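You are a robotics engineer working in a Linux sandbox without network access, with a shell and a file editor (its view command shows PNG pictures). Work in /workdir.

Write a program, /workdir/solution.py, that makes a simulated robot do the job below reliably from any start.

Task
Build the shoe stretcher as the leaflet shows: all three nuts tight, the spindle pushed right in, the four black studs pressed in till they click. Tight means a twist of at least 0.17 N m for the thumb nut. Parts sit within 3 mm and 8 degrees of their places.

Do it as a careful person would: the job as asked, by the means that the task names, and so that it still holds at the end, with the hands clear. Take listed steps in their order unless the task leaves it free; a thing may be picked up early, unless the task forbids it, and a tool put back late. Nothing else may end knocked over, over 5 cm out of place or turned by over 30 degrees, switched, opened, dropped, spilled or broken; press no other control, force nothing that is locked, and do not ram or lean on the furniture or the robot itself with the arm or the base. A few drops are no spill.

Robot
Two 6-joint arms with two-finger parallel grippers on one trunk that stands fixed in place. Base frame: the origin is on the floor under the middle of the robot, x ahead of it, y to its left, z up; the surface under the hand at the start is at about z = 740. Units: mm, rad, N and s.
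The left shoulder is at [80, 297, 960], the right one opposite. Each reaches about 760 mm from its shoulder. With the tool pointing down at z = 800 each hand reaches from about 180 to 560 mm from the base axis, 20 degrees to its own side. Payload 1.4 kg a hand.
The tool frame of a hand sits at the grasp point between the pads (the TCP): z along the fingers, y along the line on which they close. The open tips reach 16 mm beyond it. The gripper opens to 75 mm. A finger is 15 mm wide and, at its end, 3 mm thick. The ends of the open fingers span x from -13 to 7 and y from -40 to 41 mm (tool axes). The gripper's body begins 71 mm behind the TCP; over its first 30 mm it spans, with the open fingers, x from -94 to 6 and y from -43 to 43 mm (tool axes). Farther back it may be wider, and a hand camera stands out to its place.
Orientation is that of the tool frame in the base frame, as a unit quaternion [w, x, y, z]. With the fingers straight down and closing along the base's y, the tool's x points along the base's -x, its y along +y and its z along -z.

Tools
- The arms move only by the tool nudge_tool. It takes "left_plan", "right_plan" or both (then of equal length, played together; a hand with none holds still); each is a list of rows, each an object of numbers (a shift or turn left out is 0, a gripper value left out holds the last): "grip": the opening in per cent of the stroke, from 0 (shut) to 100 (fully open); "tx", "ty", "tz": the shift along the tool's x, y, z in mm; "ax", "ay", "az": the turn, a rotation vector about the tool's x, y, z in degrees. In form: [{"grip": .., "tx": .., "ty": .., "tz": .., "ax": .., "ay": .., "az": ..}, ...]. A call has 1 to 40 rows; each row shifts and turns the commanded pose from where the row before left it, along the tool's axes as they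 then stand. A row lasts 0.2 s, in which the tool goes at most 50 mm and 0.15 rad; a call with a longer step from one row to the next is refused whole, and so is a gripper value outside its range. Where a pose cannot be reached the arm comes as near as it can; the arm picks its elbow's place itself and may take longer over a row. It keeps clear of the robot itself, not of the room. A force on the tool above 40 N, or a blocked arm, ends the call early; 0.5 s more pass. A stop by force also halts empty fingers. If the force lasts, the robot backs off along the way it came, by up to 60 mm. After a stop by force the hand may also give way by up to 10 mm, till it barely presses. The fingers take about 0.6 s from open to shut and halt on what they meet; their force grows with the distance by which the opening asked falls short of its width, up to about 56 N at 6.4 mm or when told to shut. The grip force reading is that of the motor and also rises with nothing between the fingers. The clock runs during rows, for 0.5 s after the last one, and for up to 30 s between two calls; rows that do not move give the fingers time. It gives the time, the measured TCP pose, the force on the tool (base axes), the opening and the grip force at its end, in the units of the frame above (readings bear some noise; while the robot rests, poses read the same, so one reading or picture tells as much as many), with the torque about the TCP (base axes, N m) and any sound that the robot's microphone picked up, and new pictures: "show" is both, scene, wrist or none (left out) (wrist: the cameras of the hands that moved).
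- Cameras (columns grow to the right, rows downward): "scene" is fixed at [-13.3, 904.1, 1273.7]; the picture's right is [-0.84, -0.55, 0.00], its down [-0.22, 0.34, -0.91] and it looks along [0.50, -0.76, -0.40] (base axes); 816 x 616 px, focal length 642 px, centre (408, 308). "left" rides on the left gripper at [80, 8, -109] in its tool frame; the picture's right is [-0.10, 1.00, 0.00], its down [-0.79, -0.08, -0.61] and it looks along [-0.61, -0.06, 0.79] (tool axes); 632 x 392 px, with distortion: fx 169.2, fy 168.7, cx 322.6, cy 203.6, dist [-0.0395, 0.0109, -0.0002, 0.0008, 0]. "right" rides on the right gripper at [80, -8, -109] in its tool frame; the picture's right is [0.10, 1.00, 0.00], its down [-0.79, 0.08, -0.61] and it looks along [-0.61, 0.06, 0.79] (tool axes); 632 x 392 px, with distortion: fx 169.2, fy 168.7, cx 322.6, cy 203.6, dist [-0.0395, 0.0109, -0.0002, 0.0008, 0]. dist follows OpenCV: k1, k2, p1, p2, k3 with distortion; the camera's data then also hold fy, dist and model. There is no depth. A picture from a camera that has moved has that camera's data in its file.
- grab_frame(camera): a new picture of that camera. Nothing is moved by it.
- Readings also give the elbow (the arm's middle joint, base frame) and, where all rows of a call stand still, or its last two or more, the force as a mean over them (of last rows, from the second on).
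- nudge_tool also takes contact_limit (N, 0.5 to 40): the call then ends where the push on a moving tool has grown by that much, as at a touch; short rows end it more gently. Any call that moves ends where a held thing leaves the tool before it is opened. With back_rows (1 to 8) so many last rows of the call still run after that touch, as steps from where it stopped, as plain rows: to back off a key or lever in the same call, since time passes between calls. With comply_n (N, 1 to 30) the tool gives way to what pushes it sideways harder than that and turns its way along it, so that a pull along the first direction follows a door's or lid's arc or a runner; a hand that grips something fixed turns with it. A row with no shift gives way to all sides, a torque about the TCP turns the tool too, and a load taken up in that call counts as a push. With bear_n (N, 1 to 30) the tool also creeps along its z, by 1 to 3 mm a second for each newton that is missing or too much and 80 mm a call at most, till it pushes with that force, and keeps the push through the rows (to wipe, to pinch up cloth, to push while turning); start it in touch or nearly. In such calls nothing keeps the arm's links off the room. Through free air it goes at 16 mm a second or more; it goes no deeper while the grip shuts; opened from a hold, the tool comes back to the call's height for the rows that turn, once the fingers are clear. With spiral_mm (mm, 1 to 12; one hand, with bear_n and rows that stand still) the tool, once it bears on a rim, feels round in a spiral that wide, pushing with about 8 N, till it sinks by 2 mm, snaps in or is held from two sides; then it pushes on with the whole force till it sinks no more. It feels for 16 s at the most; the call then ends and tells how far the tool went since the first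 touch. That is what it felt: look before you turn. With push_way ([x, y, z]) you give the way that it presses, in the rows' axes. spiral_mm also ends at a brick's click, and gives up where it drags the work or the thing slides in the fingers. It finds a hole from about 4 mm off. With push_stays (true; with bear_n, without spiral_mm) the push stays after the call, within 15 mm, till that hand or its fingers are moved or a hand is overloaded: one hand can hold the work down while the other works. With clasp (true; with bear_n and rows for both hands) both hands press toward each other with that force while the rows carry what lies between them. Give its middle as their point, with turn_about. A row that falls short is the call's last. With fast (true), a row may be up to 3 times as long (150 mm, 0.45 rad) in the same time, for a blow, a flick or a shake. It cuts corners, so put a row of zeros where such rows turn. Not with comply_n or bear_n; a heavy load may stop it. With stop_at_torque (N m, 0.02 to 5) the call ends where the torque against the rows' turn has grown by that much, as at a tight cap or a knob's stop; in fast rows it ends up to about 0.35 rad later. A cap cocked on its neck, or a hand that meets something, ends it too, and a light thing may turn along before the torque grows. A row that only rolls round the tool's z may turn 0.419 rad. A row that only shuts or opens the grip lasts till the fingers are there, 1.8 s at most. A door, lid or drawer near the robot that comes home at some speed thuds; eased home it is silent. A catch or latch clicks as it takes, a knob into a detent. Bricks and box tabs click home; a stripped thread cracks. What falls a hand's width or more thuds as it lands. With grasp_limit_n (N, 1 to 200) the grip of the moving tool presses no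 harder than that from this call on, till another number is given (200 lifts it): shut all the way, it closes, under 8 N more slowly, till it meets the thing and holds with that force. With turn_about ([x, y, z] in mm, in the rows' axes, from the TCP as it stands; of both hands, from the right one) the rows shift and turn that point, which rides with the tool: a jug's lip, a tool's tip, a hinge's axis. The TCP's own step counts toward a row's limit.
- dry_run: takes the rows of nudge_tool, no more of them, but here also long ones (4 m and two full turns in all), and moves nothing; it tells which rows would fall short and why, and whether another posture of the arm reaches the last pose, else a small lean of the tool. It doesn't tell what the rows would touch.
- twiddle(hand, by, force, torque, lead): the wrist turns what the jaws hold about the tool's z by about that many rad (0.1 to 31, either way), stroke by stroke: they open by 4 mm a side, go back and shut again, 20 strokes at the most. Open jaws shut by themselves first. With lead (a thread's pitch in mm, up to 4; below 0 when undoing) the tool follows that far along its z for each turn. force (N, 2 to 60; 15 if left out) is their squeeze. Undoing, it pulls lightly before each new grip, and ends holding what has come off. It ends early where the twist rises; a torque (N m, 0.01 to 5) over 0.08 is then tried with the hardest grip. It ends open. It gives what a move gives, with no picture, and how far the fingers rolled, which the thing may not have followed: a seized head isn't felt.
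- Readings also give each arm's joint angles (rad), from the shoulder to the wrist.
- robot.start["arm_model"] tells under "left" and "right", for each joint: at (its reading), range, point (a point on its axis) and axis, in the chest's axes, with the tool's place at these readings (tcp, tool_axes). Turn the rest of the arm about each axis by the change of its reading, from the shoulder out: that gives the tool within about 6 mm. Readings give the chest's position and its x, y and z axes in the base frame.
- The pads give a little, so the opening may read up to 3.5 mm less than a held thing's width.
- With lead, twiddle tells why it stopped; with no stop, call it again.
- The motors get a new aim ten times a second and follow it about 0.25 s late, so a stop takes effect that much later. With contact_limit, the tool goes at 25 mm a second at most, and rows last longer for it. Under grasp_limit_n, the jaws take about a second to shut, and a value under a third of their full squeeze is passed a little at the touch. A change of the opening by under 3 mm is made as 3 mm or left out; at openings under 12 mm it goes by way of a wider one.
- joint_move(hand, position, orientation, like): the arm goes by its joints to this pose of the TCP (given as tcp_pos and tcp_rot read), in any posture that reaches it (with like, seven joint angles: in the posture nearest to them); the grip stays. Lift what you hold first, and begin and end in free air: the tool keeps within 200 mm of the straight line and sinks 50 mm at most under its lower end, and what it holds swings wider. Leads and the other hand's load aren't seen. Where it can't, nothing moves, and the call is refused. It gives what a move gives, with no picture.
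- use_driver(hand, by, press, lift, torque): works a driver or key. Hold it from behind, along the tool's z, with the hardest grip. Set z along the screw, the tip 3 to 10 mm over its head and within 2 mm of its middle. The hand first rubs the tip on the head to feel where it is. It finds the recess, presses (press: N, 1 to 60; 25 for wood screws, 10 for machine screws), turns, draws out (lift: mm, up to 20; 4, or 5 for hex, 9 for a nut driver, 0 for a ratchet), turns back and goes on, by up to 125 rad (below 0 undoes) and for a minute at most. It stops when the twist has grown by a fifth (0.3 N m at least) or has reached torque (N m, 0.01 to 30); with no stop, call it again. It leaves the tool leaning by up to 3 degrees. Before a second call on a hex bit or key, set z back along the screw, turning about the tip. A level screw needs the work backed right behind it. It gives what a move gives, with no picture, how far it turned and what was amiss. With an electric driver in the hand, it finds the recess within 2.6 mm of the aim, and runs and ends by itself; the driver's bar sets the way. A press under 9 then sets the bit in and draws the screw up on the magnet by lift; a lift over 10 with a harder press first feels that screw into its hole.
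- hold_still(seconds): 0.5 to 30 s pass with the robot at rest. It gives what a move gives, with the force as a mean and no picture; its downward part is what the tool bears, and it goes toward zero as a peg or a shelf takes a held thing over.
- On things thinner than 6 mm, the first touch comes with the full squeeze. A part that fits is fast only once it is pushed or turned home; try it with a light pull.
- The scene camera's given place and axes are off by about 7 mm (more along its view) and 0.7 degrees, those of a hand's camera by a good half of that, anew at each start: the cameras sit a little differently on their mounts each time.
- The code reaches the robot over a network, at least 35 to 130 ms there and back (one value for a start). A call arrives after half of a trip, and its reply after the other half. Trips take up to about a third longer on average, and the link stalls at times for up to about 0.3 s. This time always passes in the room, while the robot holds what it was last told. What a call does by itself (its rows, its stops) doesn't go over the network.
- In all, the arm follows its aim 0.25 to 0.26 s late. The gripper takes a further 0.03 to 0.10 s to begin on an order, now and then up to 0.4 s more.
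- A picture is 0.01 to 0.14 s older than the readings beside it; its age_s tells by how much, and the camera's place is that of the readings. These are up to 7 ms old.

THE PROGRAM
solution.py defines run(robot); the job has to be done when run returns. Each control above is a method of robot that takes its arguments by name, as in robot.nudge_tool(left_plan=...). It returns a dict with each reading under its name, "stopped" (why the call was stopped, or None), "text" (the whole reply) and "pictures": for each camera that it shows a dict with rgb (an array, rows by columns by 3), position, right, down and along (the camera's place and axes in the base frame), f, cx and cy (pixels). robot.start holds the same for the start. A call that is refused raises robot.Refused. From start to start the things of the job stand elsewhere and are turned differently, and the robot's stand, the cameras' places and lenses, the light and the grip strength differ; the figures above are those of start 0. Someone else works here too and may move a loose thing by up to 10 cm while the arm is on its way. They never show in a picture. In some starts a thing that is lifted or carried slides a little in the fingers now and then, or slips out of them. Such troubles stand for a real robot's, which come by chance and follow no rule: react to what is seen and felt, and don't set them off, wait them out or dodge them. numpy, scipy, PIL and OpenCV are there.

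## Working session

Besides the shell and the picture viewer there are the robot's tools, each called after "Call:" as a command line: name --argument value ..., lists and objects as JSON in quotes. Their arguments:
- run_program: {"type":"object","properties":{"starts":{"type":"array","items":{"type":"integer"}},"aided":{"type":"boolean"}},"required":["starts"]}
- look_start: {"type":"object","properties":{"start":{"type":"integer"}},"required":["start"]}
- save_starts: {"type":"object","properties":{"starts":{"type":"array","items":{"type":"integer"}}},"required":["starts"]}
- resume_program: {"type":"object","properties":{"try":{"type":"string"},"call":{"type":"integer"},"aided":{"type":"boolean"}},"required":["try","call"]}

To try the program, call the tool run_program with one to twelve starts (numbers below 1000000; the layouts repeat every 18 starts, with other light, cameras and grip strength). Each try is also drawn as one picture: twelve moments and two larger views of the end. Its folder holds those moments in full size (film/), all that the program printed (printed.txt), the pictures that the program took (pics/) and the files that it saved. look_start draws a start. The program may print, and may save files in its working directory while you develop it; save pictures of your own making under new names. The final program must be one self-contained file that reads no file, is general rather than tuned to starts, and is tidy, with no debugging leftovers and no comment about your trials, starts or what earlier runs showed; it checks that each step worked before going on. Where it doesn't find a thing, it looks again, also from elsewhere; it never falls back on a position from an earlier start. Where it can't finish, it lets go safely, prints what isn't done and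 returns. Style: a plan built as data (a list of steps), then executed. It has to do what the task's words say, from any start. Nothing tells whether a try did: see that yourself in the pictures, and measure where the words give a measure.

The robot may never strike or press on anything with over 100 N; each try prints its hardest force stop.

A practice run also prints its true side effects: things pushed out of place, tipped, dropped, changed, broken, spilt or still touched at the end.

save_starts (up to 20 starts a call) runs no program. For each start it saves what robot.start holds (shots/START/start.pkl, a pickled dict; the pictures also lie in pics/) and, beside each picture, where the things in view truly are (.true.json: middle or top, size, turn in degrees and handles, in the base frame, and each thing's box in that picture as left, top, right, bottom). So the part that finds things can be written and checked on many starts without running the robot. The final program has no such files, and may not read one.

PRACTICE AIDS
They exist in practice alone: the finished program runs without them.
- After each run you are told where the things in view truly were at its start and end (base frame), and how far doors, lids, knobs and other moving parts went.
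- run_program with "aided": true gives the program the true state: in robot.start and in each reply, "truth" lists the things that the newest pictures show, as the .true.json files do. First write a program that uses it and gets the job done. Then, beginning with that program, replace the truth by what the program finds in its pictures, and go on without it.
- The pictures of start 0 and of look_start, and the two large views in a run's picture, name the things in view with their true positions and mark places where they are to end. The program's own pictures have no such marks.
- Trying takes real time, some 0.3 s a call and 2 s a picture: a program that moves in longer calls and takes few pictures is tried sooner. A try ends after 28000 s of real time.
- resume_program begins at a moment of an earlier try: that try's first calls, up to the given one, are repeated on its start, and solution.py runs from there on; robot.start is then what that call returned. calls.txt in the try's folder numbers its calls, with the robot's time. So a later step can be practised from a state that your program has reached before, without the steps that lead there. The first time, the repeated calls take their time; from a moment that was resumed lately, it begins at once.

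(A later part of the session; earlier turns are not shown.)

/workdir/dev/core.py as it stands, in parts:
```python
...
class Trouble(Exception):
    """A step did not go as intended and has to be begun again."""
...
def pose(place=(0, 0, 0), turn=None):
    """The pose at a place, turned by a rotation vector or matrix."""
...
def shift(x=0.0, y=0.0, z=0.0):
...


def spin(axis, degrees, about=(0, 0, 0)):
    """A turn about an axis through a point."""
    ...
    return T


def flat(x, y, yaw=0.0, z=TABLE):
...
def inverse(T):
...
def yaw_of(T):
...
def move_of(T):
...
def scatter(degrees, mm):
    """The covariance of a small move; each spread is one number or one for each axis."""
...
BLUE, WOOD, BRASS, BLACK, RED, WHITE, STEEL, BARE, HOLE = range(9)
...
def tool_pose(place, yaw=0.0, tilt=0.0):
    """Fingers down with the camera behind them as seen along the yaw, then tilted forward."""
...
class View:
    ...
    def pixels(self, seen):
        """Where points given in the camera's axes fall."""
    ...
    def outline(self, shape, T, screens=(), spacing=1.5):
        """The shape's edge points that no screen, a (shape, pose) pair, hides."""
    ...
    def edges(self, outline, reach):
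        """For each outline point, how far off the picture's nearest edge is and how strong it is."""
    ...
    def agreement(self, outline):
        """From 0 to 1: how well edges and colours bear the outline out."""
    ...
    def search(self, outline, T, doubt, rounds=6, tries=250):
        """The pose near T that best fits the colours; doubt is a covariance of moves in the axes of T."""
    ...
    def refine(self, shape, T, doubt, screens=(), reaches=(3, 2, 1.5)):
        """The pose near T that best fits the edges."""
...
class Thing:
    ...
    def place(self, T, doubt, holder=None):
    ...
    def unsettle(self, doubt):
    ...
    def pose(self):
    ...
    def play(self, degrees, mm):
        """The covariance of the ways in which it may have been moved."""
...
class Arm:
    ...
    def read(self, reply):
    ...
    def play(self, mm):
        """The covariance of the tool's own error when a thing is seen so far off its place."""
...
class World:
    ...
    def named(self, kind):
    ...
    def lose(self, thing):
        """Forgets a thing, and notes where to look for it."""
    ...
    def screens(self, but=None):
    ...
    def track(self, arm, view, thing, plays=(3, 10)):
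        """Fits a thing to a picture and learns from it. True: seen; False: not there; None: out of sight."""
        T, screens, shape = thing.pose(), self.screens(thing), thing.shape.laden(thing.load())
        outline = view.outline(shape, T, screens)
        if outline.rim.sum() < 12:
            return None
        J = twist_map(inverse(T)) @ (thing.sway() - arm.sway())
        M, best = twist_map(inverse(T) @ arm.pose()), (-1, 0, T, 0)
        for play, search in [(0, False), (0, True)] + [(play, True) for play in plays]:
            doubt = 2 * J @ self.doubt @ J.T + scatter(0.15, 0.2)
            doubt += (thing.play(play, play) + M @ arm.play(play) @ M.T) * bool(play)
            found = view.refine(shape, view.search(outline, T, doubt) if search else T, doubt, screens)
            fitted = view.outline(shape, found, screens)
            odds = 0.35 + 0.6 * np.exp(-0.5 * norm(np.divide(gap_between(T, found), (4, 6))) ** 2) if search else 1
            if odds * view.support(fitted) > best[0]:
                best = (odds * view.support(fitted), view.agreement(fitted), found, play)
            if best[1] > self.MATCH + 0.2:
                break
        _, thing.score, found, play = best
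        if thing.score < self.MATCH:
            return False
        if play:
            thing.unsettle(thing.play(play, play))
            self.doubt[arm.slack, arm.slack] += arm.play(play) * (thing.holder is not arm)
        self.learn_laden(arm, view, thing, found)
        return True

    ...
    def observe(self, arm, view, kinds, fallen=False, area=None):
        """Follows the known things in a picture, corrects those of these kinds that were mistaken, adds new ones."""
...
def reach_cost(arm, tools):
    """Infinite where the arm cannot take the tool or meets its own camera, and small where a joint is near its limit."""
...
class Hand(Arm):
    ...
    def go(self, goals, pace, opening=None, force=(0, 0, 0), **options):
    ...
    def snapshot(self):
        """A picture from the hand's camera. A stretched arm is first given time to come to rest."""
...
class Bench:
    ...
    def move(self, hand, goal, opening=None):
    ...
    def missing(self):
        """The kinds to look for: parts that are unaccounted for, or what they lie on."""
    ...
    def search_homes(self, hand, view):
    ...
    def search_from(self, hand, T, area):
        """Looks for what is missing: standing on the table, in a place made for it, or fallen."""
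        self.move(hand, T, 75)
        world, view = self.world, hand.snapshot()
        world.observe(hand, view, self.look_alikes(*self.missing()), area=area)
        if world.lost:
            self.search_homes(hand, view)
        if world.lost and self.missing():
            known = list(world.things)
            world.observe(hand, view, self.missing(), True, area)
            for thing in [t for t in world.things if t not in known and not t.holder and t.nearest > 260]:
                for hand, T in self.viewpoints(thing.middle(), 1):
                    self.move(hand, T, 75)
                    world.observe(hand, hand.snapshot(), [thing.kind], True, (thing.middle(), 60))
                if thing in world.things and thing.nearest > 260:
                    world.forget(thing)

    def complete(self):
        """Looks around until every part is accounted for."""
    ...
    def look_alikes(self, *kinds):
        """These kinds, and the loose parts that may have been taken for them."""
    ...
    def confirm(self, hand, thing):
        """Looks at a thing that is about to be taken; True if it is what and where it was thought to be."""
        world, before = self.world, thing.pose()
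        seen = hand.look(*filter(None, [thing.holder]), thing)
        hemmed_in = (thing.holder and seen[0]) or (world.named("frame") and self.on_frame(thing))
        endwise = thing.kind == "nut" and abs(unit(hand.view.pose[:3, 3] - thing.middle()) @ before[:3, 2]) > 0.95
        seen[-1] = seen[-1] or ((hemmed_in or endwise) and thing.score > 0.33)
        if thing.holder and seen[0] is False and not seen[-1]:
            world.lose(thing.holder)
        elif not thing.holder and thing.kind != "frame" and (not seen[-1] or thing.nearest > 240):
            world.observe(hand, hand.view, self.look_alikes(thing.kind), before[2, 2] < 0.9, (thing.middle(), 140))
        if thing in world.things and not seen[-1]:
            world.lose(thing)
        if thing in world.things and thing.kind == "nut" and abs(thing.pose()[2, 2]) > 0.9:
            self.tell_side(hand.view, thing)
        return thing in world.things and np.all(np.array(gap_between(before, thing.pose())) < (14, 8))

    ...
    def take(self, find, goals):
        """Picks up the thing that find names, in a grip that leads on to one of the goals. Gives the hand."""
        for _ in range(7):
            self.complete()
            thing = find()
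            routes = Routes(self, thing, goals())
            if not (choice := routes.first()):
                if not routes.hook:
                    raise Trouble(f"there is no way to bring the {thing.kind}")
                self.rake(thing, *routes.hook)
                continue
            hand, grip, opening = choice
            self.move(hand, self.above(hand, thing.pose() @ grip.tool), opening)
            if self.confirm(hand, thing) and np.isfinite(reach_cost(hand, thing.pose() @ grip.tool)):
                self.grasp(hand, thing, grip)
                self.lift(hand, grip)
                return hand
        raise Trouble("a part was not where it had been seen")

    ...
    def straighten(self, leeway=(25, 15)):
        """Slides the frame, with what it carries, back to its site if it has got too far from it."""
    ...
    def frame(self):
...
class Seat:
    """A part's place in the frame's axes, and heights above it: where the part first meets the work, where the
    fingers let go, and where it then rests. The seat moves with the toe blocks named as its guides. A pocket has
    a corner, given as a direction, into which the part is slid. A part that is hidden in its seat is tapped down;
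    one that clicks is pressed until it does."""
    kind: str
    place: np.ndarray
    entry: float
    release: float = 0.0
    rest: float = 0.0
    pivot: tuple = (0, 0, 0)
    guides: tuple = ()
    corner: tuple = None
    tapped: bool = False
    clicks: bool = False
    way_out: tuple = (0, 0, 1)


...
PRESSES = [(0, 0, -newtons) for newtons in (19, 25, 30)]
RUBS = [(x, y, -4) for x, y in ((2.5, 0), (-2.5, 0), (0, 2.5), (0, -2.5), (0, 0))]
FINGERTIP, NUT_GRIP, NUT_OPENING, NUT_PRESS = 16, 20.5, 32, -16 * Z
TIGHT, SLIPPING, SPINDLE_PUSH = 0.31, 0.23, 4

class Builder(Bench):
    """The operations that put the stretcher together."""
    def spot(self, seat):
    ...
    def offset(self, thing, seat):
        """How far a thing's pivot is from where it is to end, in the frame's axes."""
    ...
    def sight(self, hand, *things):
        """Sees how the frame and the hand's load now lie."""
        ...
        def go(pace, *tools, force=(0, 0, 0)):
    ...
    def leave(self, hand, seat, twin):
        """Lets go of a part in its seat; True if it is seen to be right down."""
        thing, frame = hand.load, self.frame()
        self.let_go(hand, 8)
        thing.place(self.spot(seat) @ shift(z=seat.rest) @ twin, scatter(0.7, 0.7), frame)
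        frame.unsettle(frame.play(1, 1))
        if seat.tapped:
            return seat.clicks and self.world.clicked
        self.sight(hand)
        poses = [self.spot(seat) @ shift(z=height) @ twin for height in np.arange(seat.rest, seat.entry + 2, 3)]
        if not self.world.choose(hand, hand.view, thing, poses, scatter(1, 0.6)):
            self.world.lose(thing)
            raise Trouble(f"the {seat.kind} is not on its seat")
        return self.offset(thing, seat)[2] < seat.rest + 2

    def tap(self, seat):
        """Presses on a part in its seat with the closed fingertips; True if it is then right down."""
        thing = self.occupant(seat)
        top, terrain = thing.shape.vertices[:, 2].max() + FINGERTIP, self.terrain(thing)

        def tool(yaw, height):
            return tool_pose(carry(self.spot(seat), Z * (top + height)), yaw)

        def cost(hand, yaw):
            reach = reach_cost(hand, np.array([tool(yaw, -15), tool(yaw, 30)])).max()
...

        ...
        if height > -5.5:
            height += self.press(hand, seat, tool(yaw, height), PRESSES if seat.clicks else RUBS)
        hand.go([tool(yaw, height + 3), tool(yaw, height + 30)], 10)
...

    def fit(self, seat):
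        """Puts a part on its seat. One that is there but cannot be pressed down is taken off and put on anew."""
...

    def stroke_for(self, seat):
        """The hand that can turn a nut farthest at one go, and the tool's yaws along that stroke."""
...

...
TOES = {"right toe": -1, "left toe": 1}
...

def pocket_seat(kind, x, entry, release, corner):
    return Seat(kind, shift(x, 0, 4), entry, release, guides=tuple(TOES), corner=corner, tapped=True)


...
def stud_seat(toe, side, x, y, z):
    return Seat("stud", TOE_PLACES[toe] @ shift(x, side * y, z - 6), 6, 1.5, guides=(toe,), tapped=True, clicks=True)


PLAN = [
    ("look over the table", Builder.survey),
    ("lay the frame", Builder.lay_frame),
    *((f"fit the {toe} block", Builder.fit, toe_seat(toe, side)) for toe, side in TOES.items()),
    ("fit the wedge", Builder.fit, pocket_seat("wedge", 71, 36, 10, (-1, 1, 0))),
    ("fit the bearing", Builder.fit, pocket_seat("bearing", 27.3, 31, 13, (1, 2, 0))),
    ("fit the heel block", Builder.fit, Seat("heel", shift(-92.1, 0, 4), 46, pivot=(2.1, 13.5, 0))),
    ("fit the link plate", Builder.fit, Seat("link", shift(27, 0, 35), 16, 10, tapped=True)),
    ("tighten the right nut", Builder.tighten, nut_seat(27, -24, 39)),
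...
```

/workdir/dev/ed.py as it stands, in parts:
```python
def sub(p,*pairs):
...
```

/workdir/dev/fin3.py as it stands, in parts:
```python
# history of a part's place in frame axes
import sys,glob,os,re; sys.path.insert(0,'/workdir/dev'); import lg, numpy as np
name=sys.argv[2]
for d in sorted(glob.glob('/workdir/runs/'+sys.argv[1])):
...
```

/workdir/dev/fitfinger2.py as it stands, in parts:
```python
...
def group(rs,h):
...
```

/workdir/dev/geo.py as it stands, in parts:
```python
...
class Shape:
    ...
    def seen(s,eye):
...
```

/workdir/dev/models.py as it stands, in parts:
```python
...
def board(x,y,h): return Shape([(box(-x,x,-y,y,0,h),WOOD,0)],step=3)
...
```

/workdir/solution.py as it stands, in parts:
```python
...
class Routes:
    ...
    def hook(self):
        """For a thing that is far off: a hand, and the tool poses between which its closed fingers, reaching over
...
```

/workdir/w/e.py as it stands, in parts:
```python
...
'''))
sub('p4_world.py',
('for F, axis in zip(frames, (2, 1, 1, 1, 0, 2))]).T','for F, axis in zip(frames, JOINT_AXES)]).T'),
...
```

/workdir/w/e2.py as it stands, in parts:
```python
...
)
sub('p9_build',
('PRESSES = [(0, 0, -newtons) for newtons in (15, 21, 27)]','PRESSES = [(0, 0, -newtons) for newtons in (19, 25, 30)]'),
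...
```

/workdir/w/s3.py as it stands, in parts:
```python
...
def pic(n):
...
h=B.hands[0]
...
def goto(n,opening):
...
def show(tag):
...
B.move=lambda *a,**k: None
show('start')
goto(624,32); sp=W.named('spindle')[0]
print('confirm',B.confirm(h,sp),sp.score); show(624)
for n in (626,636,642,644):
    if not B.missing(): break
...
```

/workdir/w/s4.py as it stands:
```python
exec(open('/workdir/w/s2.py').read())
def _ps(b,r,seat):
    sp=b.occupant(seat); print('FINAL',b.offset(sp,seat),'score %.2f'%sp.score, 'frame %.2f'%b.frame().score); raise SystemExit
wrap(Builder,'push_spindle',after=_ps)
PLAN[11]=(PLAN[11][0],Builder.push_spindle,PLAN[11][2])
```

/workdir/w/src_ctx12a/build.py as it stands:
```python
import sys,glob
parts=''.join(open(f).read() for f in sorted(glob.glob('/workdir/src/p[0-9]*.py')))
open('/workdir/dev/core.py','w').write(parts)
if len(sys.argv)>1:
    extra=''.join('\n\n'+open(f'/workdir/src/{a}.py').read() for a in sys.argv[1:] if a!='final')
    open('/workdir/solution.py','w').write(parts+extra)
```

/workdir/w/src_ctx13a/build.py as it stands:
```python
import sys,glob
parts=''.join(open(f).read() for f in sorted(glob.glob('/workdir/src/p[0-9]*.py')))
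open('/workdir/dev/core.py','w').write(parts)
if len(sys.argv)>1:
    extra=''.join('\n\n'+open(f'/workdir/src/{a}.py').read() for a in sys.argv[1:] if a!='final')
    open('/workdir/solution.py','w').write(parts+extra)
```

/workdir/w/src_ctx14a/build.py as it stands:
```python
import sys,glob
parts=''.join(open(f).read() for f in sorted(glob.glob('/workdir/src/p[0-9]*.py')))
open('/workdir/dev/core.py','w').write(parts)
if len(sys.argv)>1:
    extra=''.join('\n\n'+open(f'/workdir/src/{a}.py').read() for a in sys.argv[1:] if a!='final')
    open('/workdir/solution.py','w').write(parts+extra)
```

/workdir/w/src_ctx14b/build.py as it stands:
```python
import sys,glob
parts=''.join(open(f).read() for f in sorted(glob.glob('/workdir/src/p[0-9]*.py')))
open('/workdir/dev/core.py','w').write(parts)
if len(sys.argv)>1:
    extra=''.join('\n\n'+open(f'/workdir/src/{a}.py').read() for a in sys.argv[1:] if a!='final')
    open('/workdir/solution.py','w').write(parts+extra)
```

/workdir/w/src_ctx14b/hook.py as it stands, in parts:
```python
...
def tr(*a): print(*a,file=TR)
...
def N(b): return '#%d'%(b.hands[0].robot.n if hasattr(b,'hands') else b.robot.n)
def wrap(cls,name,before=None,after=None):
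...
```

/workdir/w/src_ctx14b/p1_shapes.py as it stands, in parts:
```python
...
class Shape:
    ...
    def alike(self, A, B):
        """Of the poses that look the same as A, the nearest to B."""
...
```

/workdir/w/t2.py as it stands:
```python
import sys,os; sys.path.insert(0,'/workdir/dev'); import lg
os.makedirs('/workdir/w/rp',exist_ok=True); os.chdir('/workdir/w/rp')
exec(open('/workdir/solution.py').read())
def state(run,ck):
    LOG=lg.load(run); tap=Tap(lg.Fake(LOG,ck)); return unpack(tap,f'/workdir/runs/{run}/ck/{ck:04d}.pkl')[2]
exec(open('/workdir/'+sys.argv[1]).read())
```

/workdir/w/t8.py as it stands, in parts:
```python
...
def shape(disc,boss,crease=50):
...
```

```bash
cd /workdir; export OMP_NUM_THREADS=1 OPENBLAS_NUM_THREADS=1; grep -n "spindle" runs/033_start134/trace.txt | tail -30 | head -8 | cut -c1-170
python - <<'EOF'
s=open('/workdir/w/s3.py').read()
s=s[:s.index("show('start')")]+'''
sp=W.named('spindle')[0]; bd=W.named('board')[0]
ims=[]
for n,op in ((624,32),(626,75),(642,75),(644,75)):
    goto(n,op); v=h.snapshot(); W.track(h,v,bd)
    T=sp.pose(); scr=W.screens(sp)
    F=v.refine(sp.shape,T,scatter(1,1),scr); o=v.outline(sp.shape,F,scr)
    off,st=v.edges(o,2); hit=np.clip((st - 0.03) / 0.05, 0, 1) * np.exp(-0.5 * (off / 0.55) ** 2)
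    red=o.colour==RED
    print(n,'agree',round(v.agreement(o),2),'move',move_of(inverse(T)@F).round(2),'red n',red.sum(),'hit',hit[red].mean().round(2) if red.any() else 0,'steel n',(~red).sum(),hit[~red].mean().round(2),'off',np.abs(off[~red]).mean().round(2))
    D=scatter(3,1.5); G=v.refine(sp.shape,v.search(v.outline(sp.shape,T,scr),T,D,4,150),D,scr); print('   choose',round(v.agreement(v.outline(sp.shape,G,scr)),2),move_of(inverse(T)@G).round(2))
    im=cv2.resize(pic(n)['rgb'][...,::-1],None,fx=4,fy=4,interpolation=cv2.INTER_CUBIC)
    for p,k in zip(o.pixels,hit): cv2.circle(im,tuple(int(x) for x in (p+0.5)*4),1,(0,int(255*k),int(255*(1-k))),-1)
    c=((o.pixels.mean(0))*4).astype(int); im=cv2.copyMakeBorder(im,400,400,400,400,0)
    ims.append(im[c[1]+400-200:c[1]+400+200,c[0]+400-320:c[0]+400+320])
cv2.imwrite('/workdir/w/a.jpg',np.vstack([np.hstack(ims[:2]),np.hstack(ims[2:])]))
'''
open('/workdir/w/s4.py','w').write(s)
EOF
(ulimit -v 3500000; timeout 500 python w/t2.py w/s4.py 2>&1 | tail -30 | cut -c1-220)
```

```text
331:=== #564 t1064 cpu126 push the spindle in 0
332:#564 plan spindle [700. 311. 764.] y-115 left [699. 328. 772.] z[ 0.6 -0.3 -0.7] yaw65 skew0 w8 o32
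333:#568  look l board:T0.74 spindle:F0.36
334:#570  look l spindle:F0.44
335:#572  grasped spindle F[ 2. -0.  0.] Mz0.02 w6.7 lag[-0.8  0.2 -2. ] off [ 0.5 -0.9  0.2]
337:#574  look l spindle:F0.45 (dz2 tilt1/7)
340:#580  look l frame:N0.71 spindle:F0.35 (dz2 tilt-0/37)
357:#598 plan spindle [387. 210. 758.] y-86 left [379. 313. 765.] z[ 0.  0. -1.] yaw-86 skew0 w24 o48
624 agree 0.27 move [ 0.  -0.   0.   0.  -0.3 -0.2] red n 0 hit 0 steel n 183 0.25 off 1.46
   choose 0.29 [ 0.  -0.   0.   0.1  0.  -1. ]
626 agree 0.54 move [ 0.   0.  -0.  -0.  -0.1 -0.2] red n 70 hit 0.85 steel n 214 0.17 off 1.28
   choose 0.62 [ 0.   0.  -0.  -1.3 -0.  -1. ]
642 agree 0.6 move [-0.  0.  0. -0.  0.  0.] red n 0 hit 0 steel n 44 0.61 off 0.63
   choose 0.41 [-0.   0.   0.  -1.  -0.2 -0.1]
644 agree 0.63 move [-0.   0.  -0.  -0.2 -0.4 -0.3] red n 61 hit 0.78 steel n 159 0.4 off 1.0
   choose 0.64 [ 0.  -0.  -0.  -1.4 -0.7 -0.3]
```

View /workdir/w/a.jpg

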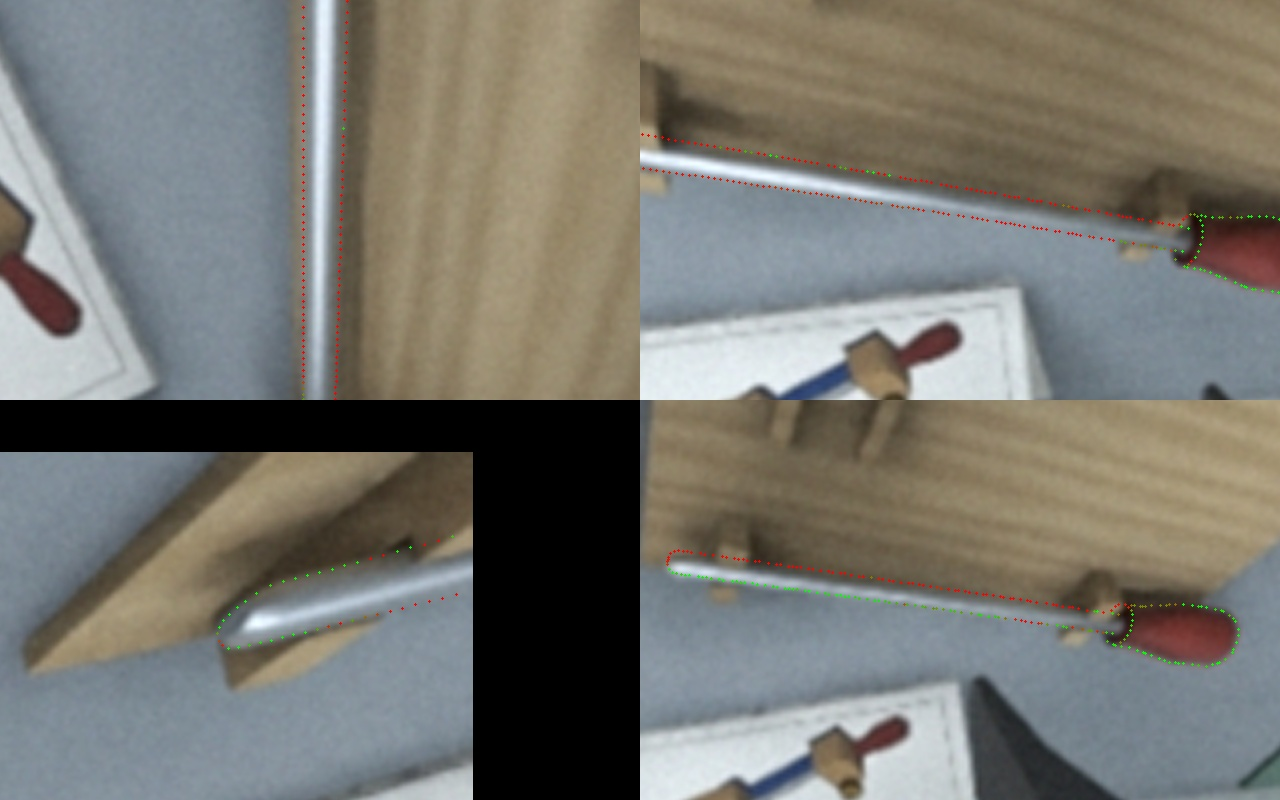

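```bash
cd /workdir; python - <<'EOF'
import glob,re,collections,numpy as np
S=collections.defaultdict(list)
for f in glob.glob('runs/02[6-9]_*/trace.txt')+glob.glob('runs/03*/trace.txt'):
    L=open(f).read().split('\n')
    for i,l in enumerate(L):
        m=re.match(r'#\d+ plan (\w+(?: toe)?)',l)
        if not m: continue
        looks=[x for x in L[i+1:i+5] if ' look ' in x][:2]
        for j,x in enumerate(looks):
            k=re.search(m.group(1)+r':([TFN])([\d.]+)',x)
            if k: S[m.group(1),j].append((float(k.group(2)),k.group(1)))
for k in sorted(S):
    v=sorted(S[k]); print(k,len(v),' '.join(f'{b}{a:.2f}' for a,b in v[:9]),'med',v[len(v)//2][0])
EOF
```

```text
('bearing', 0) 74 F0.16 F0.37 F0.40 F0.41 F0.45 F0.46 T0.56 T0.59 T0.59 med 0.86
('bearing', 1) 71 F0.36 F0.41 F0.49 T0.56 T0.61 T0.66 T0.68 T0.68 T0.71 med 0.87
('frame', 0) 50 T0.60 T0.61 T0.62 T0.64 T0.64 T0.65 T0.65 T0.65 T0.66 med 0.73
('frame', 1) 50 T0.58 T0.59 T0.61 T0.62 T0.62 T0.63 T0.64 T0.65 T0.65 med 0.71
('heel', 0) 51 F0.00 F0.00 F0.19 F0.47 T0.75 T0.75 T0.75 T0.77 T0.78 med 0.83
('heel', 1) 51 T0.71 T0.71 T0.71 T0.72 T0.73 T0.75 T0.75 T0.75 T0.76 med 0.81
('left toe', 0) 99 F0.00 F0.01 F0.37 T0.57 T0.58 T0.63 T0.64 T0.65 T0.68 med 0.81
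('left toe', 1) 97 T0.57 T0.58 T0.59 T0.63 T0.63 T0.66 T0.67 T0.68 T0.69 med 0.8
('link', 0) 36 T0.62 T0.62 T0.65 T0.66 T0.67 T0.68 T0.70 T0.72 T0.75 med 0.81
('link', 1) 36 T0.66 T0.70 T0.70 T0.73 T0.73 T0.74 T0.74 T0.75 T0.75 med 0.81
('nut', 0) 177 F0.00 F0.00 F0.00 F0.00 F0.36 F0.37 F0.41 F0.43 F0.44 med 0.9
('nut', 1) 159 F0.00 F0.37 F0.50 T0.50 T0.56 T0.58 T0.59 T0.61 T0.63 med 0.87
('right toe', 0) 43 F0.31 T0.71 T0.75 T0.76 T0.77 T0.78 T0.82 T0.82 T0.84 med 0.87
('right toe', 1) 43 T0.73 T0.76 T0.76 T0.77 T0.77 T0.80 T0.81 T0.82 T0.82 med 0.84
('spindle', 0) 113 F0.06 F0.11 F0.13 F0.18 F0.26 F0.28 F0.30 F0.31 F0.31 med 0.5
('spindle', 1) 58 F0.41 F0.43 F0.44 F0.50 T0.55 T0.56 T0.59 T0.59 T0.62 med 0.72
('stud', 0) 112 T0.82 T0.83 T0.89 T0.89 T0.89 T0.90 T0.90 T0.90 T0.91 med 0.95
('stud', 1) 112 T0.73 T0.74 T0.75 T0.79 T0.81 T0.82 T0.86 T0.89 T0.90 med 0.95
('wedge', 0) 69 F0.00 F0.33 F0.35 F0.40 F0.48 T0.63 T0.64 T0.68 T0.70 med 0.84
('wedge', 1) 69 F0.48 T0.66 T0.67 T0.67 T0.68 T0.68 T0.72 T0.72 T0.73 med 0.82
```

```bash
cd /workdir; cp -r src w/src_ctx15a; cat > w/e1.py <<'EOF'
from ed import sub
sub('p4_world',
('''        """Fits a thing to a picture and learns from it. True: seen; False: not there; None: out of sight."""''',
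 '''        """Fits a thing to a picture and learns from it. True: seen; False: not there; None: the picture cannot tell,
        since the thing is out of sight or shows nothing but glare."""'''),
('''        if thing.score < self.MATCH:
            return False
        if play:''','''        if thing.score < self.MATCH:
            return False if (outline.rim & ~outline.shiny).sum() >= 12 else None
        if play:'''))
sub('p8_job',
('''        """Looks for what is missing: standing on the table, in a place made for it, or fallen."""''',
 '''        """Looks for what is missing: in a place made for it, standing on the table, or fallen."""'''),
('''        world.observe(hand, view, self.look_alikes(*self.missing()), area=area)
        if world.lost:
            self.search_homes(hand, view)
''','''        if world.lost:
            self.search_homes(hand, view)
        world.observe(hand, view, self.look_alikes(*self.missing()), area=area)
'''),
('''        seen[-1] = seen[-1] or ((hemmed_in or endwise) and thing.score > 0.33)
''','''        glaring = thing.kind == "spindle" and seen[-1] is None and not (thing.holder and seen[0] is False)
        seen[-1] = seen[-1] or glaring or ((hemmed_in or endwise) and thing.score > 0.33)
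'''),
('''                if not routes.hook:
                    raise''','''                if not routes.hook:
                    self.world.lose(thing)
                    raise'''))
sub('p9_build',
('''a corner, given as a direction, into which the part is slid. A part that is hidden in its seat is tapped down;
    one that clicks is pressed until it does."""''','''a corner, given as a direction, into which the part is slid. A part that is hidden in its seat is tapped down
    with the forces given as taps; one that clicks is pressed until it does."""'''),
('    tapped: bool = False\n','    taps: list = ()\n'),
('''RUBS = [(x, y, -4) for x, y in ((2.5, 0), (-2.5, 0), (0, 2.5), (0, -2.5), (0, 0))]
''','''RUBS = [(x, y, -4) for x, y in ((2.5, 0), (-2.5, 0), (0, 2.5), (0, -2.5), (0, 0))]
FORWARD_RUBS = [rub for rub in RUBS if rub[0] >= 0]
'''),
('TIGHT, SLIPPING, SPINDLE_PUSH = 0.31, 0.23, 4','TIGHT, SLIPPING, SPINDLE_PUSH, SLIDE_PUSH = 0.31, 0.23, 4, 1.2'),
('        if seat.tapped:\n','        if seat.taps:\n'),
('PRESSES if seat.clicks else RUBS)','seat.taps)'),
('''    def stroke_for(self, seat):''','''    def slide_in(self, seat):
        """Pushes a part to the end of its channel, with the edge of the closed fingers low on its back."""
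        self.complete()
        if self.world.named(seat.kind)[0].holder is not self.frame():
            self.fit(seat)
        thing = self.world.named(seat.kind)[0]
        back, start, terrain = thing.shape.vertices[:, 0].min(), -12 - 3 * self.setbacks, self.terrain(thing)
        tip = shift(7, 0, FINGERTIP)

        def tool(yaw, x, height=0):
            return self.spot(seat) @ shift(back + x, 0, 7 + height) @ spin(Y, -10) @ tool_pose((0, 0, 0), yaw) @ inverse(tip)

        def cost(hand, yaw):
            tools = np.array([tool(yaw, start, 45), tool(yaw, start), tool(yaw, 0)])
            return (reach_cost(hand, tools) + np.minimum(terrain.cost(0, tools, 0), 5)).max() + abs(yaw - 180) / 30

        self.straighten()
        hand, yaw = min(itertools.product(self.hands, range(140, 221, 10)), key=lambda option: cost(*option))
        self.move(hand, tool(yaw, start, 45), 0)
        self.sight(hand)
        hand.go([tool(yaw, start)], 8)
        self.sight(hand)
        hand.go([tool(yaw, 0)], 3, force=SLIDE_PUSH * self.spot(seat)[:3, 0])
        self.frame().unsettle(self.frame().play(1, 2))
        self.sight(hand)
        x, _, height = (inverse(self.spot(seat)) @ hand.pose() @ tip)[:3, 3] - (back, 0, 7)
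        hand.go([tool(yaw, -8), tool(yaw, -8, 45)], 8)
        if x < -2.5 or height > 12:
            raise Trouble(f"the {seat.kind} did not slide home")
        thing.place(self.spot(seat) @ thing.shape.alike(np.eye(4), thing.local), scatter(0.7, 0.7), self.frame())

    def stroke_for(self, seat):'''),
('''def pocket_seat(kind, x, entry, release, corner):
    return Seat(kind, shift(x, 0, 4), entry, release, guides=tuple(TOES), corner=corner, tapped=True)
''','''def pocket_seat(kind, x, entry, release, corner, taps):
    return Seat(kind, shift(x, 0, 4), entry, release, guides=tuple(TOES), corner=corner, taps=taps)
'''),
('guides=(toe,), tapped=True, clicks=True)','guides=(toe,), taps=PRESSES, clicks=True)'),
('''PLAN = [
''','''BEARING_SEAT = pocket_seat("bearing", 27.3, 31, 13, (1, 2, 0), FORWARD_RUBS)
PLAN = [
'''),
('(-1, 1, 0))),','(-1, 1, 0), RUBS)),'),
('''    ("fit the bearing", Builder.fit, pocket_seat("bearing", 27.3, 31, 13, (1, 2, 0))),
''','''    ("fit the bearing", Builder.fit, BEARING_SEAT),
    ("slide the bearing home", Builder.slide_in, BEARING_SEAT),
'''),
('16, 10, tapped=True)','16, 10, taps=RUBS)'))
EOF
cd dev; PYTHONPATH=. python ../w/e1.py; cd ..; grep -n "def alike" -A8 src/p1_shapes.py; grep -n "def twins" -A6 src/p1_shapes.py; grep -n '"bearing": Shape' -A4 src/p1_shapes.py | cut -c1-200; grep -n -E "tapped|PLAN" src/hook.py src/lab.py dev/*.py | cut -c1-160; sed -n '/def run/,$p' src/hook.py | cut -c1-200
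```

```text
144:    def alike(self, A, B):
145-        """Of the poses that look the same as A, the nearest to B."""
146-        if self.axis is not None:
147-            *vector, scalar = Rotation.from_matrix(A[:3, :3].T @ B[:3, :3]).as_quat()
148-            return A @ spin(self.axis, 2 * np.arctan2(self.axis @ vector, scalar) / DEG)
149-        return min((A @ twin for twin in self.twins()), key=lambda T: gap_between(T, B)[1])
150-
151-    def lying(self, up):
152-        """Its pose on a level surface, with its middle over the origin and this direction of its own upward."""
138:    def twins(self):
139-        """The turns that leave it as it is."""
140-        if self.axis is not None:
141-            return [spin(self.axis, angle) for angle in range(0, 360, 15)]
142-        return [spin(Z, angle) for angle in ((0, 180) if self.twofold else (0,))]
143-
144-    def alike(self, A, B):
218:    "bearing": Shape([(box(-10.8, 10.8, -9.8, 9.8, 0, 29.6), BRASS)],
219-                     [((10.8 * s, 0, 14.3), s * X, 4.5) for s in (1, -1)], twofold=True),
220-    "link": Shape([(box(-11.8, 11.8, -31.9, 31.9, 0, 3.6), STEEL)],
221-                  [((0, 24 * s, 3.6), Z, 3.55) for s in (1, -1)], twofold=True),
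222-    "nut": Shape([(lathe([(10.3, 4.3), (11.3, 5.3), (11.3, 12.6), (10.3, 13.6)], sides=32), BRASS),
src/hook.py:65:wrap(Builder,'tap',after=lambda b,r,s:tr(N(b),' tapped',s.kind,r))
src/hook.py:93:        number=[s[0] for s in PLAN].index(name)
src/hook.py:121:    for step in PLAN[number:STOP_AT]:
src/hook.py:131:    PLAN.append(('far',None)); carry_out(b,*PLAN[0])
src/hook.py:139:    PLAN.append(('flip',None)); carry_out(b,*PLAN[0]); PINCHES['nut'][1].fits=True
dev/core.py:4:calibrate the arms and show how a part lies in the fingers. PLAN, at the end of the file, lists
dev/core.py:2018:    a corner, given as a direction, into which the part is slid. A part that is hidden in its seat is tapped down;
dev/core.py:2028:    tapped: bool = False
dev/core.py:2155:        if seat.tapped:
dev/core.py:2359:    return Seat(kind, shift(x, 0, 4), entry, release, guides=tuple(TOES), corner=corner, tapped=True)
dev/core.py:2367:    return Seat("stud", TOE_PLACES[toe] @ shift(x, side * y, z - 6), 6, 1.5, guides=(toe,), tapped=True, clicks=True)
dev/core.py:2370:PLAN = [
dev/core.py:2377:    ("fit the link plate", Builder.fit, Seat("link", shift(27, 0, 35), 16, 10, tapped=True)),
dev/core.py:2404:    for number, step in enumerate(PLAN):
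dev/core.py:2406:            print("Not done:", "; ".join(name for name, *_ in PLAN[number:]))
dev/plan1.py:54:    for name,op,*a in PLAN[1:]:
dev/plan2.py:5:    for name,op,*a in PLAN[1:8]: put(*a) if a else op(b)
dev/plan2.py:12:    try: put(PLAN[8][2])
def run(robot,ck=None):
    try: run_(robot,ck)
    except Stop: pass
    import resource; print('rss',resource.getrusage(resource.RUSAGE_SELF).ru_maxrss//1024,'wall',round(time.time()-T0))
def run_(robot,ck=None):
    tap=Tap(robot); number=attempt=0
    if not ck and tap.start['t']:
        num=lambda n:np.array(os.path.basename(n)[:-4].split('_'),float)
        ck='/workdir/w/ck/'+min(os.listdir('/workdir/w/ck'),key=lambda n:np.abs(num(n)-num(_key(tap.start))).sum()); print('restored',ck[14:],_key(tap.start)[14:])
    if ck: number,attempt,builder=unpack(tap,ck)
    else: builder=Builder(tap)
    if START>=1000 and START<2000 and not ck: return drop_test(builder,tap)
    if START>=2000 and START<3000 and not ck: return far_test(builder,tap)
    if START>=3000 and START<4000 and not ck: return flip_test(builder,tap)
    for step in PLAN[number:STOP_AT]:
        if not carry_out(builder,*step,first=attempt): print('NOT DONE from',step[0]); break
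        attempt=0
    else: print('ALL DONE')
    builder.withdraw(); print('t',tap.last['t'],'calls',tap.n,'cpu',round(time.process_time()))
STOP_AT=None; T0=time.time(); WALL=4500
class Stop(BaseException): pass
try: START=int(os.getcwd().split('_start')[-1])
except ValueError: START=-1
def far_test(b,tap):
    PLAN.append(('far',None)); carry_out(b,*PLAN[0])
    far=lambda:[t for t in b.world.things if t.kind in PARTS[1:] and not t.holder and min(norm((t.middle()-arm_base(s))[:2]) for s in (1,-1))>590]
    def fetch(b):
        b.put_away(); b.complete()
        while far():
            t=far()[0]; b.bring(lambda:b.nearest(t.kind,t.middle()),list); print('fetched',t.kind,tap.n); b.complete()
    print('ok' if carry_out(b,'far',fetch) else 'FAILED'); b.withdraw()
def flip_test(b,tap):
    PLAN.append(('flip',None)); carry_out(b,*PLAN[0]); PINCHES['nut'][1].fits=True
    def flip(b):
        b.put_away(); b.complete(); t=b.nearest('nut',np.array([380,0,740]))
        if t.pose()[2,2]>-.9 and not CUR.get('flipped'):
            stops=Routes(b,t,[]).stops[:3]; goals=lambda:[[S@spin(Z,a)@spin(X,180,t.shape.middle)] for S in stops for a in range(0,360,30)]
            LOOKS['nut'].rests=(-Z,Z,X)
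            h,g=b.bring(lambda:b.nearest('nut',t.middle()),goals); LOOKS['nut'].rests=(Z,-Z,X); t=h.load; b.set_down(h,g[0]); print('flipped',tap.n)
            if t in b.world.things: b.world.lose(t)
            CUR['flipped']=t.middle()
        up=lambda:[[flat(x,y,yaw,TABLE+40)] for x,y in((380,150),(380,-150)) for yaw in range(0,360,60)]
        PINCHES['nut'][1].fits=False
        h,g=b.bring(lambda:b.nearest('nut',CUR['flipped']),up); h.look(h.load); b.put_away(); print('upright',tap.n)
    print('ok' if carry_out(b,'flip',flip) else 'FAILED'); b.withdraw()
DROPS=[['link','stud','left toe','nut','wedge'],['spindle','nut','right toe','stud','link'],['heel','stud','bearing','link','left toe','nut']]
def drop_test(b,tap):
    b.survey(); CUR.update(b=b,seat=None); rng=np.random.default_rng(START)
    for kind in DROPS[START%3]:
        tr(f'=== #{tap.n} t{tap.last["t"]:.0f} drop',kind); b.setbacks=0
        try:
            goal=lambda:[[flat(x,y,yaw,TABLE+40)] for x,y in((380,150),(380,-150)) for yaw in range(0,360,60)]
            h,g=b.bring(lambda:b.nearest(kind,np.array([350,0,740])),goal)
            stops=Routes(b,h.load,[]).stops; spot=stops[0][:3,3]; T=h.pose(); T[:3,3]=(*spot[:2],TABLE+65)
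            T=T@spin(Y,rng.uniform(-25,25))@spin(X,rng.uniform(-15,15))
            b.move(h,T); h.drive([shift(*rng.normal(size=2)*12)@h.aim],40,h.opening+20)
            if h.load: h.drop()
        except Trouble as e: tr(N(b),'SETBACK',e)
        for b.setbacks in (1,2):
            with open('ck/%04d.pkl'%tap.n,'wb') as f: _P(f).dump((tap.n,0,0,b))
            try:
                b.recover(); lost=list(b.world.lost)
                b.complete(); t=b.nearest(kind,lost[0] if lost else np.array([350,0,740])); tr(N(b),'FOUND',kind,show(t.pose()),[(u['centre'],u['tilt']) for u in tap.truth if NAMES.get(u['name'])==kin
                h,g=b.bring(lambda:b.nearest(kind,t.middle()),goal); tr(N(b),'RECOVERED',kind); print('recovered',kind)
                if kind=='stud': b.move(h,flat(300,-420*h.side*-1,0,TABLE+5)@inverse(h.load.local)); t=h.load; b.let_go(h,10); b.world.forget(t); COUNTS[kind]-=1
                else: b.put_away()
                break
            except Trouble as e:
                tr(N(b),'SETBACK',e); print(kind,e)
                if 'not found' in str(e): COUNTS[kind]-=1; b.world.lost.clear(); break
    b.withdraw()
os.makedirs('ck',exist_ok=True)
```

```bash
cd /workdir; export OMP_NUM_THREADS=1 OPENBLAS_NUM_THREADS=1; (cd src; python build.py lab hook); grep "===" runs/033_start126/trace.txt | head -9; cat > w/s5.py <<'EOF'
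import glob
for run in ('033_start126','030_start57','030_start54'):
    ck=[int(l.split('#')[1].split()[0]) for l in open(f'/workdir/runs/{run}/trace.txt') if '===' in l and 'heel block 0' in l][0]
    B=state(run,ck); seat=BEARING_SEAT; thing=B.world.named('bearing')[0]; terrain=B.terrain(thing); back=-10.8; tip=shift(7,0,16)
    def tool(yaw, x, height=0): return B.spot(seat) @ shift(back + x, 0, 7 + height) @ spin(Y, -10) @ tool_pose((0, 0, 0), yaw) @ inverse(tip)
    print(run,ck,B.frame().pose()[:2,3].round(),round(yaw_of(B.frame().pose())),B.offset(thing,seat).round(1))
    for h in B.hands:
        print(' ',h.name,[(yaw,round(float(reach_cost(h,np.array([tool(yaw,-12,45),tool(yaw,-12),tool(yaw,0)])).max()),1),float(terrain.cost(0,np.array([tool(yaw,-12,45),tool(yaw,-12),tool(yaw,0)]),0).max())) for yaw in range(140,221,10)])
    del B
EOF
(ulimit -v 3500000; timeout 500 python w/t2.py w/s5.py 2>&1 | tail -30 | cut -c1-250; timeout 500 python w/t2.py w/s3.py 2>&1 | tail -8 | cut -c1-300)
```

```text
=== #0 t0 cpu2 look over the table 0
=== #14 t38 cpu24 lay the frame 0
=== #30 t67 cpu28 fit the right toe block 0
=== #68 t123 cpu37 fit the left toe block 0
=== #74 t135 cpu41 fit the left toe block 1
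=== #127 t214 cpu53 fit the wedge 0
=== #175 t289 cpu62 fit the bearing 0
=== #230 t374 cpu73 fit the heel block 0
=== #251 t398 cpu78 fit the link plate 0
033_start126 230 [377. 129.] -82 [-0.  0.  0.]
  left [(140, 0.0, 0.4), (150, 0.0, 0.0), (160, 0.0, 0.0), (170, 0.3, 0.0), (180, inf, 0.0), (190, inf, 0.0), (200, inf, 0.0), (210, inf, 0.0), (220, inf, 0.4)]
  right [(140, inf, 0.4), (150, inf, 0.0), (160, inf, 0.0), (170, inf, 0.0), (180, inf, 0.0), (190, inf, 0.0), (200, inf, 0.0), (210, inf, 0.0), (220, inf, 0.4)]
030_start57 156 [360. -33.] -89 [-0. -0.  0.]
  left [(140, 0.0, 0.0), (150, 0.0, 0.0), (160, 0.5, 0.0), (170, inf, 0.0), (180, inf, 0.0), (190, inf, 0.0), (200, inf, 0.0), (210, inf, 0.4), (220, inf, 0.0)]
  right [(140, 0.0, 0.0), (150, 0.0, 0.0), (160, 0.0, 0.0), (170, 0.0, 0.0), (180, 0.0, 0.0), (190, 0.0, 0.0), (200, 0.0, 0.0), (210, 0.0, 0.4), (220, 0.0, 0.0)]
030_start54 232 [369. 131.] -90 [ 0. -0.  0.]
  left [(140, 0.0, 0.4), (150, 0.0, 0.0), (160, 0.0, 0.0), (170, 0.0, 0.0), (180, 0.5, 0.0), (190, inf, 0.0), (200, inf, 0.0), (210, inf, 0.4), (220, inf, 0.4)]
  right [(140, inf, 0.4), (150, inf, 0.0), (160, inf, 0.0), (170, inf, 0.0), (180, inf, 0.0), (190, inf, 0.0), (200, inf, 0.0), (210, inf, 0.4), (220, inf, 0.4)]
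start [('board', [656.1, 321.6, 740.0], np.float64(-115.0), np.float64(0.0), None, 0.84, np.float64(0.87)), ('spindle', [700.1, 311.1, 763.8], np.float64(-115.0), np.float64(-0.0), 'board', 0.0, 0.0)] missing []
confirm True 0.2977828390217222
624 [('board', [655.9, 321.7, 740.0], np.float64(-114.9), np.float64(0.0), None, 0.72, np.float64(0.87)), ('spindle', [699.9, 311.3, 763.8], np.float64(-114.9), np.float64(-0.0), 'board', 0.3, 0.0)] missing []
```

```bash
cd /workdir; export OMP_NUM_THREADS=1 OPENBLAS_NUM_THREADS=1; cat > w/s5.py <<'EOF'
B=state('030_start57',156); seat=BEARING_SEAT; thing=B.world.named('bearing')[0]; back=-10.8; tip=shift(7,0,16)
B.world.things=[t for t in B.world.things if t is B.frame() or t.holder is B.frame()]
def tool(yaw, x, height=0): return B.spot(seat) @ shift(back + x, 0, 7 + height) @ spin(Y, -10) @ tool_pose((0, 0, 0), yaw) @ inverse(tip)
terrain=B.terrain(thing)
print([(yaw,float(terrain.cost(0,np.array([tool(yaw,-12,45),tool(yaw,-12),tool(yaw,0)]),0).max())) for yaw in range(90,271,10)])
for fy in (-125,-105,-90,-75,-55):
  for x in (290,350,410,470):
    row=[]
    for y in range(-150,151,50):
        B.frame().local=flat(x,y,fy)
        c=[(float(reach_cost(h,np.array([tool(yaw,-12,45),tool(yaw,-12),tool(yaw,0)])).max())+abs(yaw-180)/30,yaw,h.name[0]) for h in B.hands for yaw in range(110,251,10)]
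        c=min(c); row.append(f'{c[2]}{c[1]}' if np.isfinite(c[0]) else '----')
    print(fy,x,*row)
EOF
(ulimit -v 3500000; timeout 500 python w/t2.py w/s5.py 2>&1 | tail -30 | cut -c1-300; sed -i 's/^for n in (626,636,642,644):/W.lose(sp)\nfor n in (626,636,642,644):/' w/s3.py;  timeout 500 python w/t2.py w/s3.py 2>&1 | tail -1 | cut -c1-300)
```

```text
[(90, inf), (100, inf), (110, inf), (120, inf), (130, 0.4), (140, 0.0), (150, 0.0), (160, 0.0), (170, 0.0), (180, 0.0), (190, 0.0), (200, 0.0), (210, 0.4), (220, 0.0), (230, 0.4), (240, inf), (250, inf), (260, inf), (270, inf)]
-125 290 r180 r180 r180 l180 l180 l180 l180
-125 350 r180 r180 l180 l180 l180 l180 l180
-125 410 r180 r180 l180 l180 l180 l180 l180
-125 470 r180 r230 l200 l190 l180 l180 l180
-105 290 r180 r180 r180 r180 r180 l180 l180
-105 350 r180 r180 r180 r180 l180 l180 l180
-105 410 r180 r180 r180 l180 l180 l180 l180
-105 470 r180 r200 l180 l180 l180 l180 l180
-90 290 r180 r180 r180 r180 r180 l160 l170
-90 350 r180 r180 r180 r180 l160 l170 l180
-90 410 r180 r180 r180 l160 l170 l170 l180
-90 470 r180 r180 l160 l170 l170 l180 l180
-75 290 r180 r180 r180 r180 r180 l150 l160
-75 350 r180 r180 r180 r180 r190 l150 l160
-75 410 r180 r180 r180 r180 l150 l160 l170
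-75 470 r180 r180 r190 l150 l160 l160 l170
-55 290 r180 r180 r180 r180 r180 r180 l140
-55 350 r180 r180 r180 r180 r180 r210 l140
-55 410 r180 r180 r180 r180 r190 l140 l150
-55 470 r180 r180 r180 r190 l130 l140 l150
626 [('board', [655.7, 321.0, 740.0], np.float64(-114.9), np.float64(0.0), None, 0.78, np.float64(1.15)), ('spindle', [699.3, 311.0, 763.1], np.float64(-115.7), np.float64(-0.01), 'board', 0.0, 0.0)] missing []
```

```bash
cd /workdir; sed -i 's/range(140, 221, 10)/range(130, 231, 10)/' src/p9_build.py; cat > src/build.py.txt <<'EOF'
EOF
rm src/build.py.txt; cat src/build.py; python - <<'EOF'
s=open('/workdir/src/hook.py').read()
a="wrap(Builder,'tap',"
add='''_sight=Builder.sight
def _sight2(b,hand,*t):
    _sight(b,hand,*t)
    if sys._getframe(1).f_code.co_name=='slide_in': tr(N(b),' tip',((inverse(b.spot(BEARING_SEAT))@hand.pose()@shift(7,0,16))[:3,3]-(-10.8,0,7)).round(1),hand.name)
Builder.sight=_sight2
'''
if '_sight2' not in s: s=s.replace(a,'import sys\n'+add+a)
open('/workdir/src/hook.py','w').write(s)
EOF
(cd src; python build.py lab hook); python -c "
import ast;ast.parse(open('/workdir/solution.py').read())"; cat dev/fin3.py
```

```text
import sys,glob
parts=''.join(open(f).read() for f in sorted(glob.glob('/workdir/src/p[0-9]*.py')))
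open('/workdir/dev/core.py','w').write(parts)
if len(sys.argv)>1:
    extra=''.join('\n\n'+open(f'/workdir/src/{a}.py').read() for a in sys.argv[1:] if a!='final')
    open('/workdir/solution.py','w').write(parts+extra)
# history of a part's place in frame axes
import sys,glob,os,re; sys.path.insert(0,'/workdir/dev'); import lg, numpy as np
name=sys.argv[2]
for d in sorted(glob.glob('/workdir/runs/'+sys.argv[1])):
    if not os.path.exists(d+'/log.pk'): continue
    L=lg.load(os.path.basename(d)); steps=[(int(m[1]),m[2]) for m in re.finditer(r'=== #(\d+) \S+ \S+ (.*) \d',open(d+'/trace.txt').read())]; H={}
    for e in L:
        n={t['name']:t for t in e[3].get('truth') or []}
        if 'stretcher frame' in n and name in n:
            f,t=n['stretcher frame'],n[name]; a=np.radians(f['yaw']); R=np.array([[np.cos(a),np.sin(a)],[-np.sin(a),np.cos(a)]]); p=R@(np.array(t['centre'][:2])-f['centre'][:2])
            if abs(p[1])<4 and abs(p[0])<100 and 757<t['centre'][2]<766: H.setdefault([s for k,s in steps if k<=e[0]][-1],[]).append(p[0])
    print(os.path.basename(d),' '.join(f'{k.split()[2][:4]}:{np.mean(v[:2]):.0f}>{np.mean(v[-2:]):.0f}' for k,v in H.items()))
```

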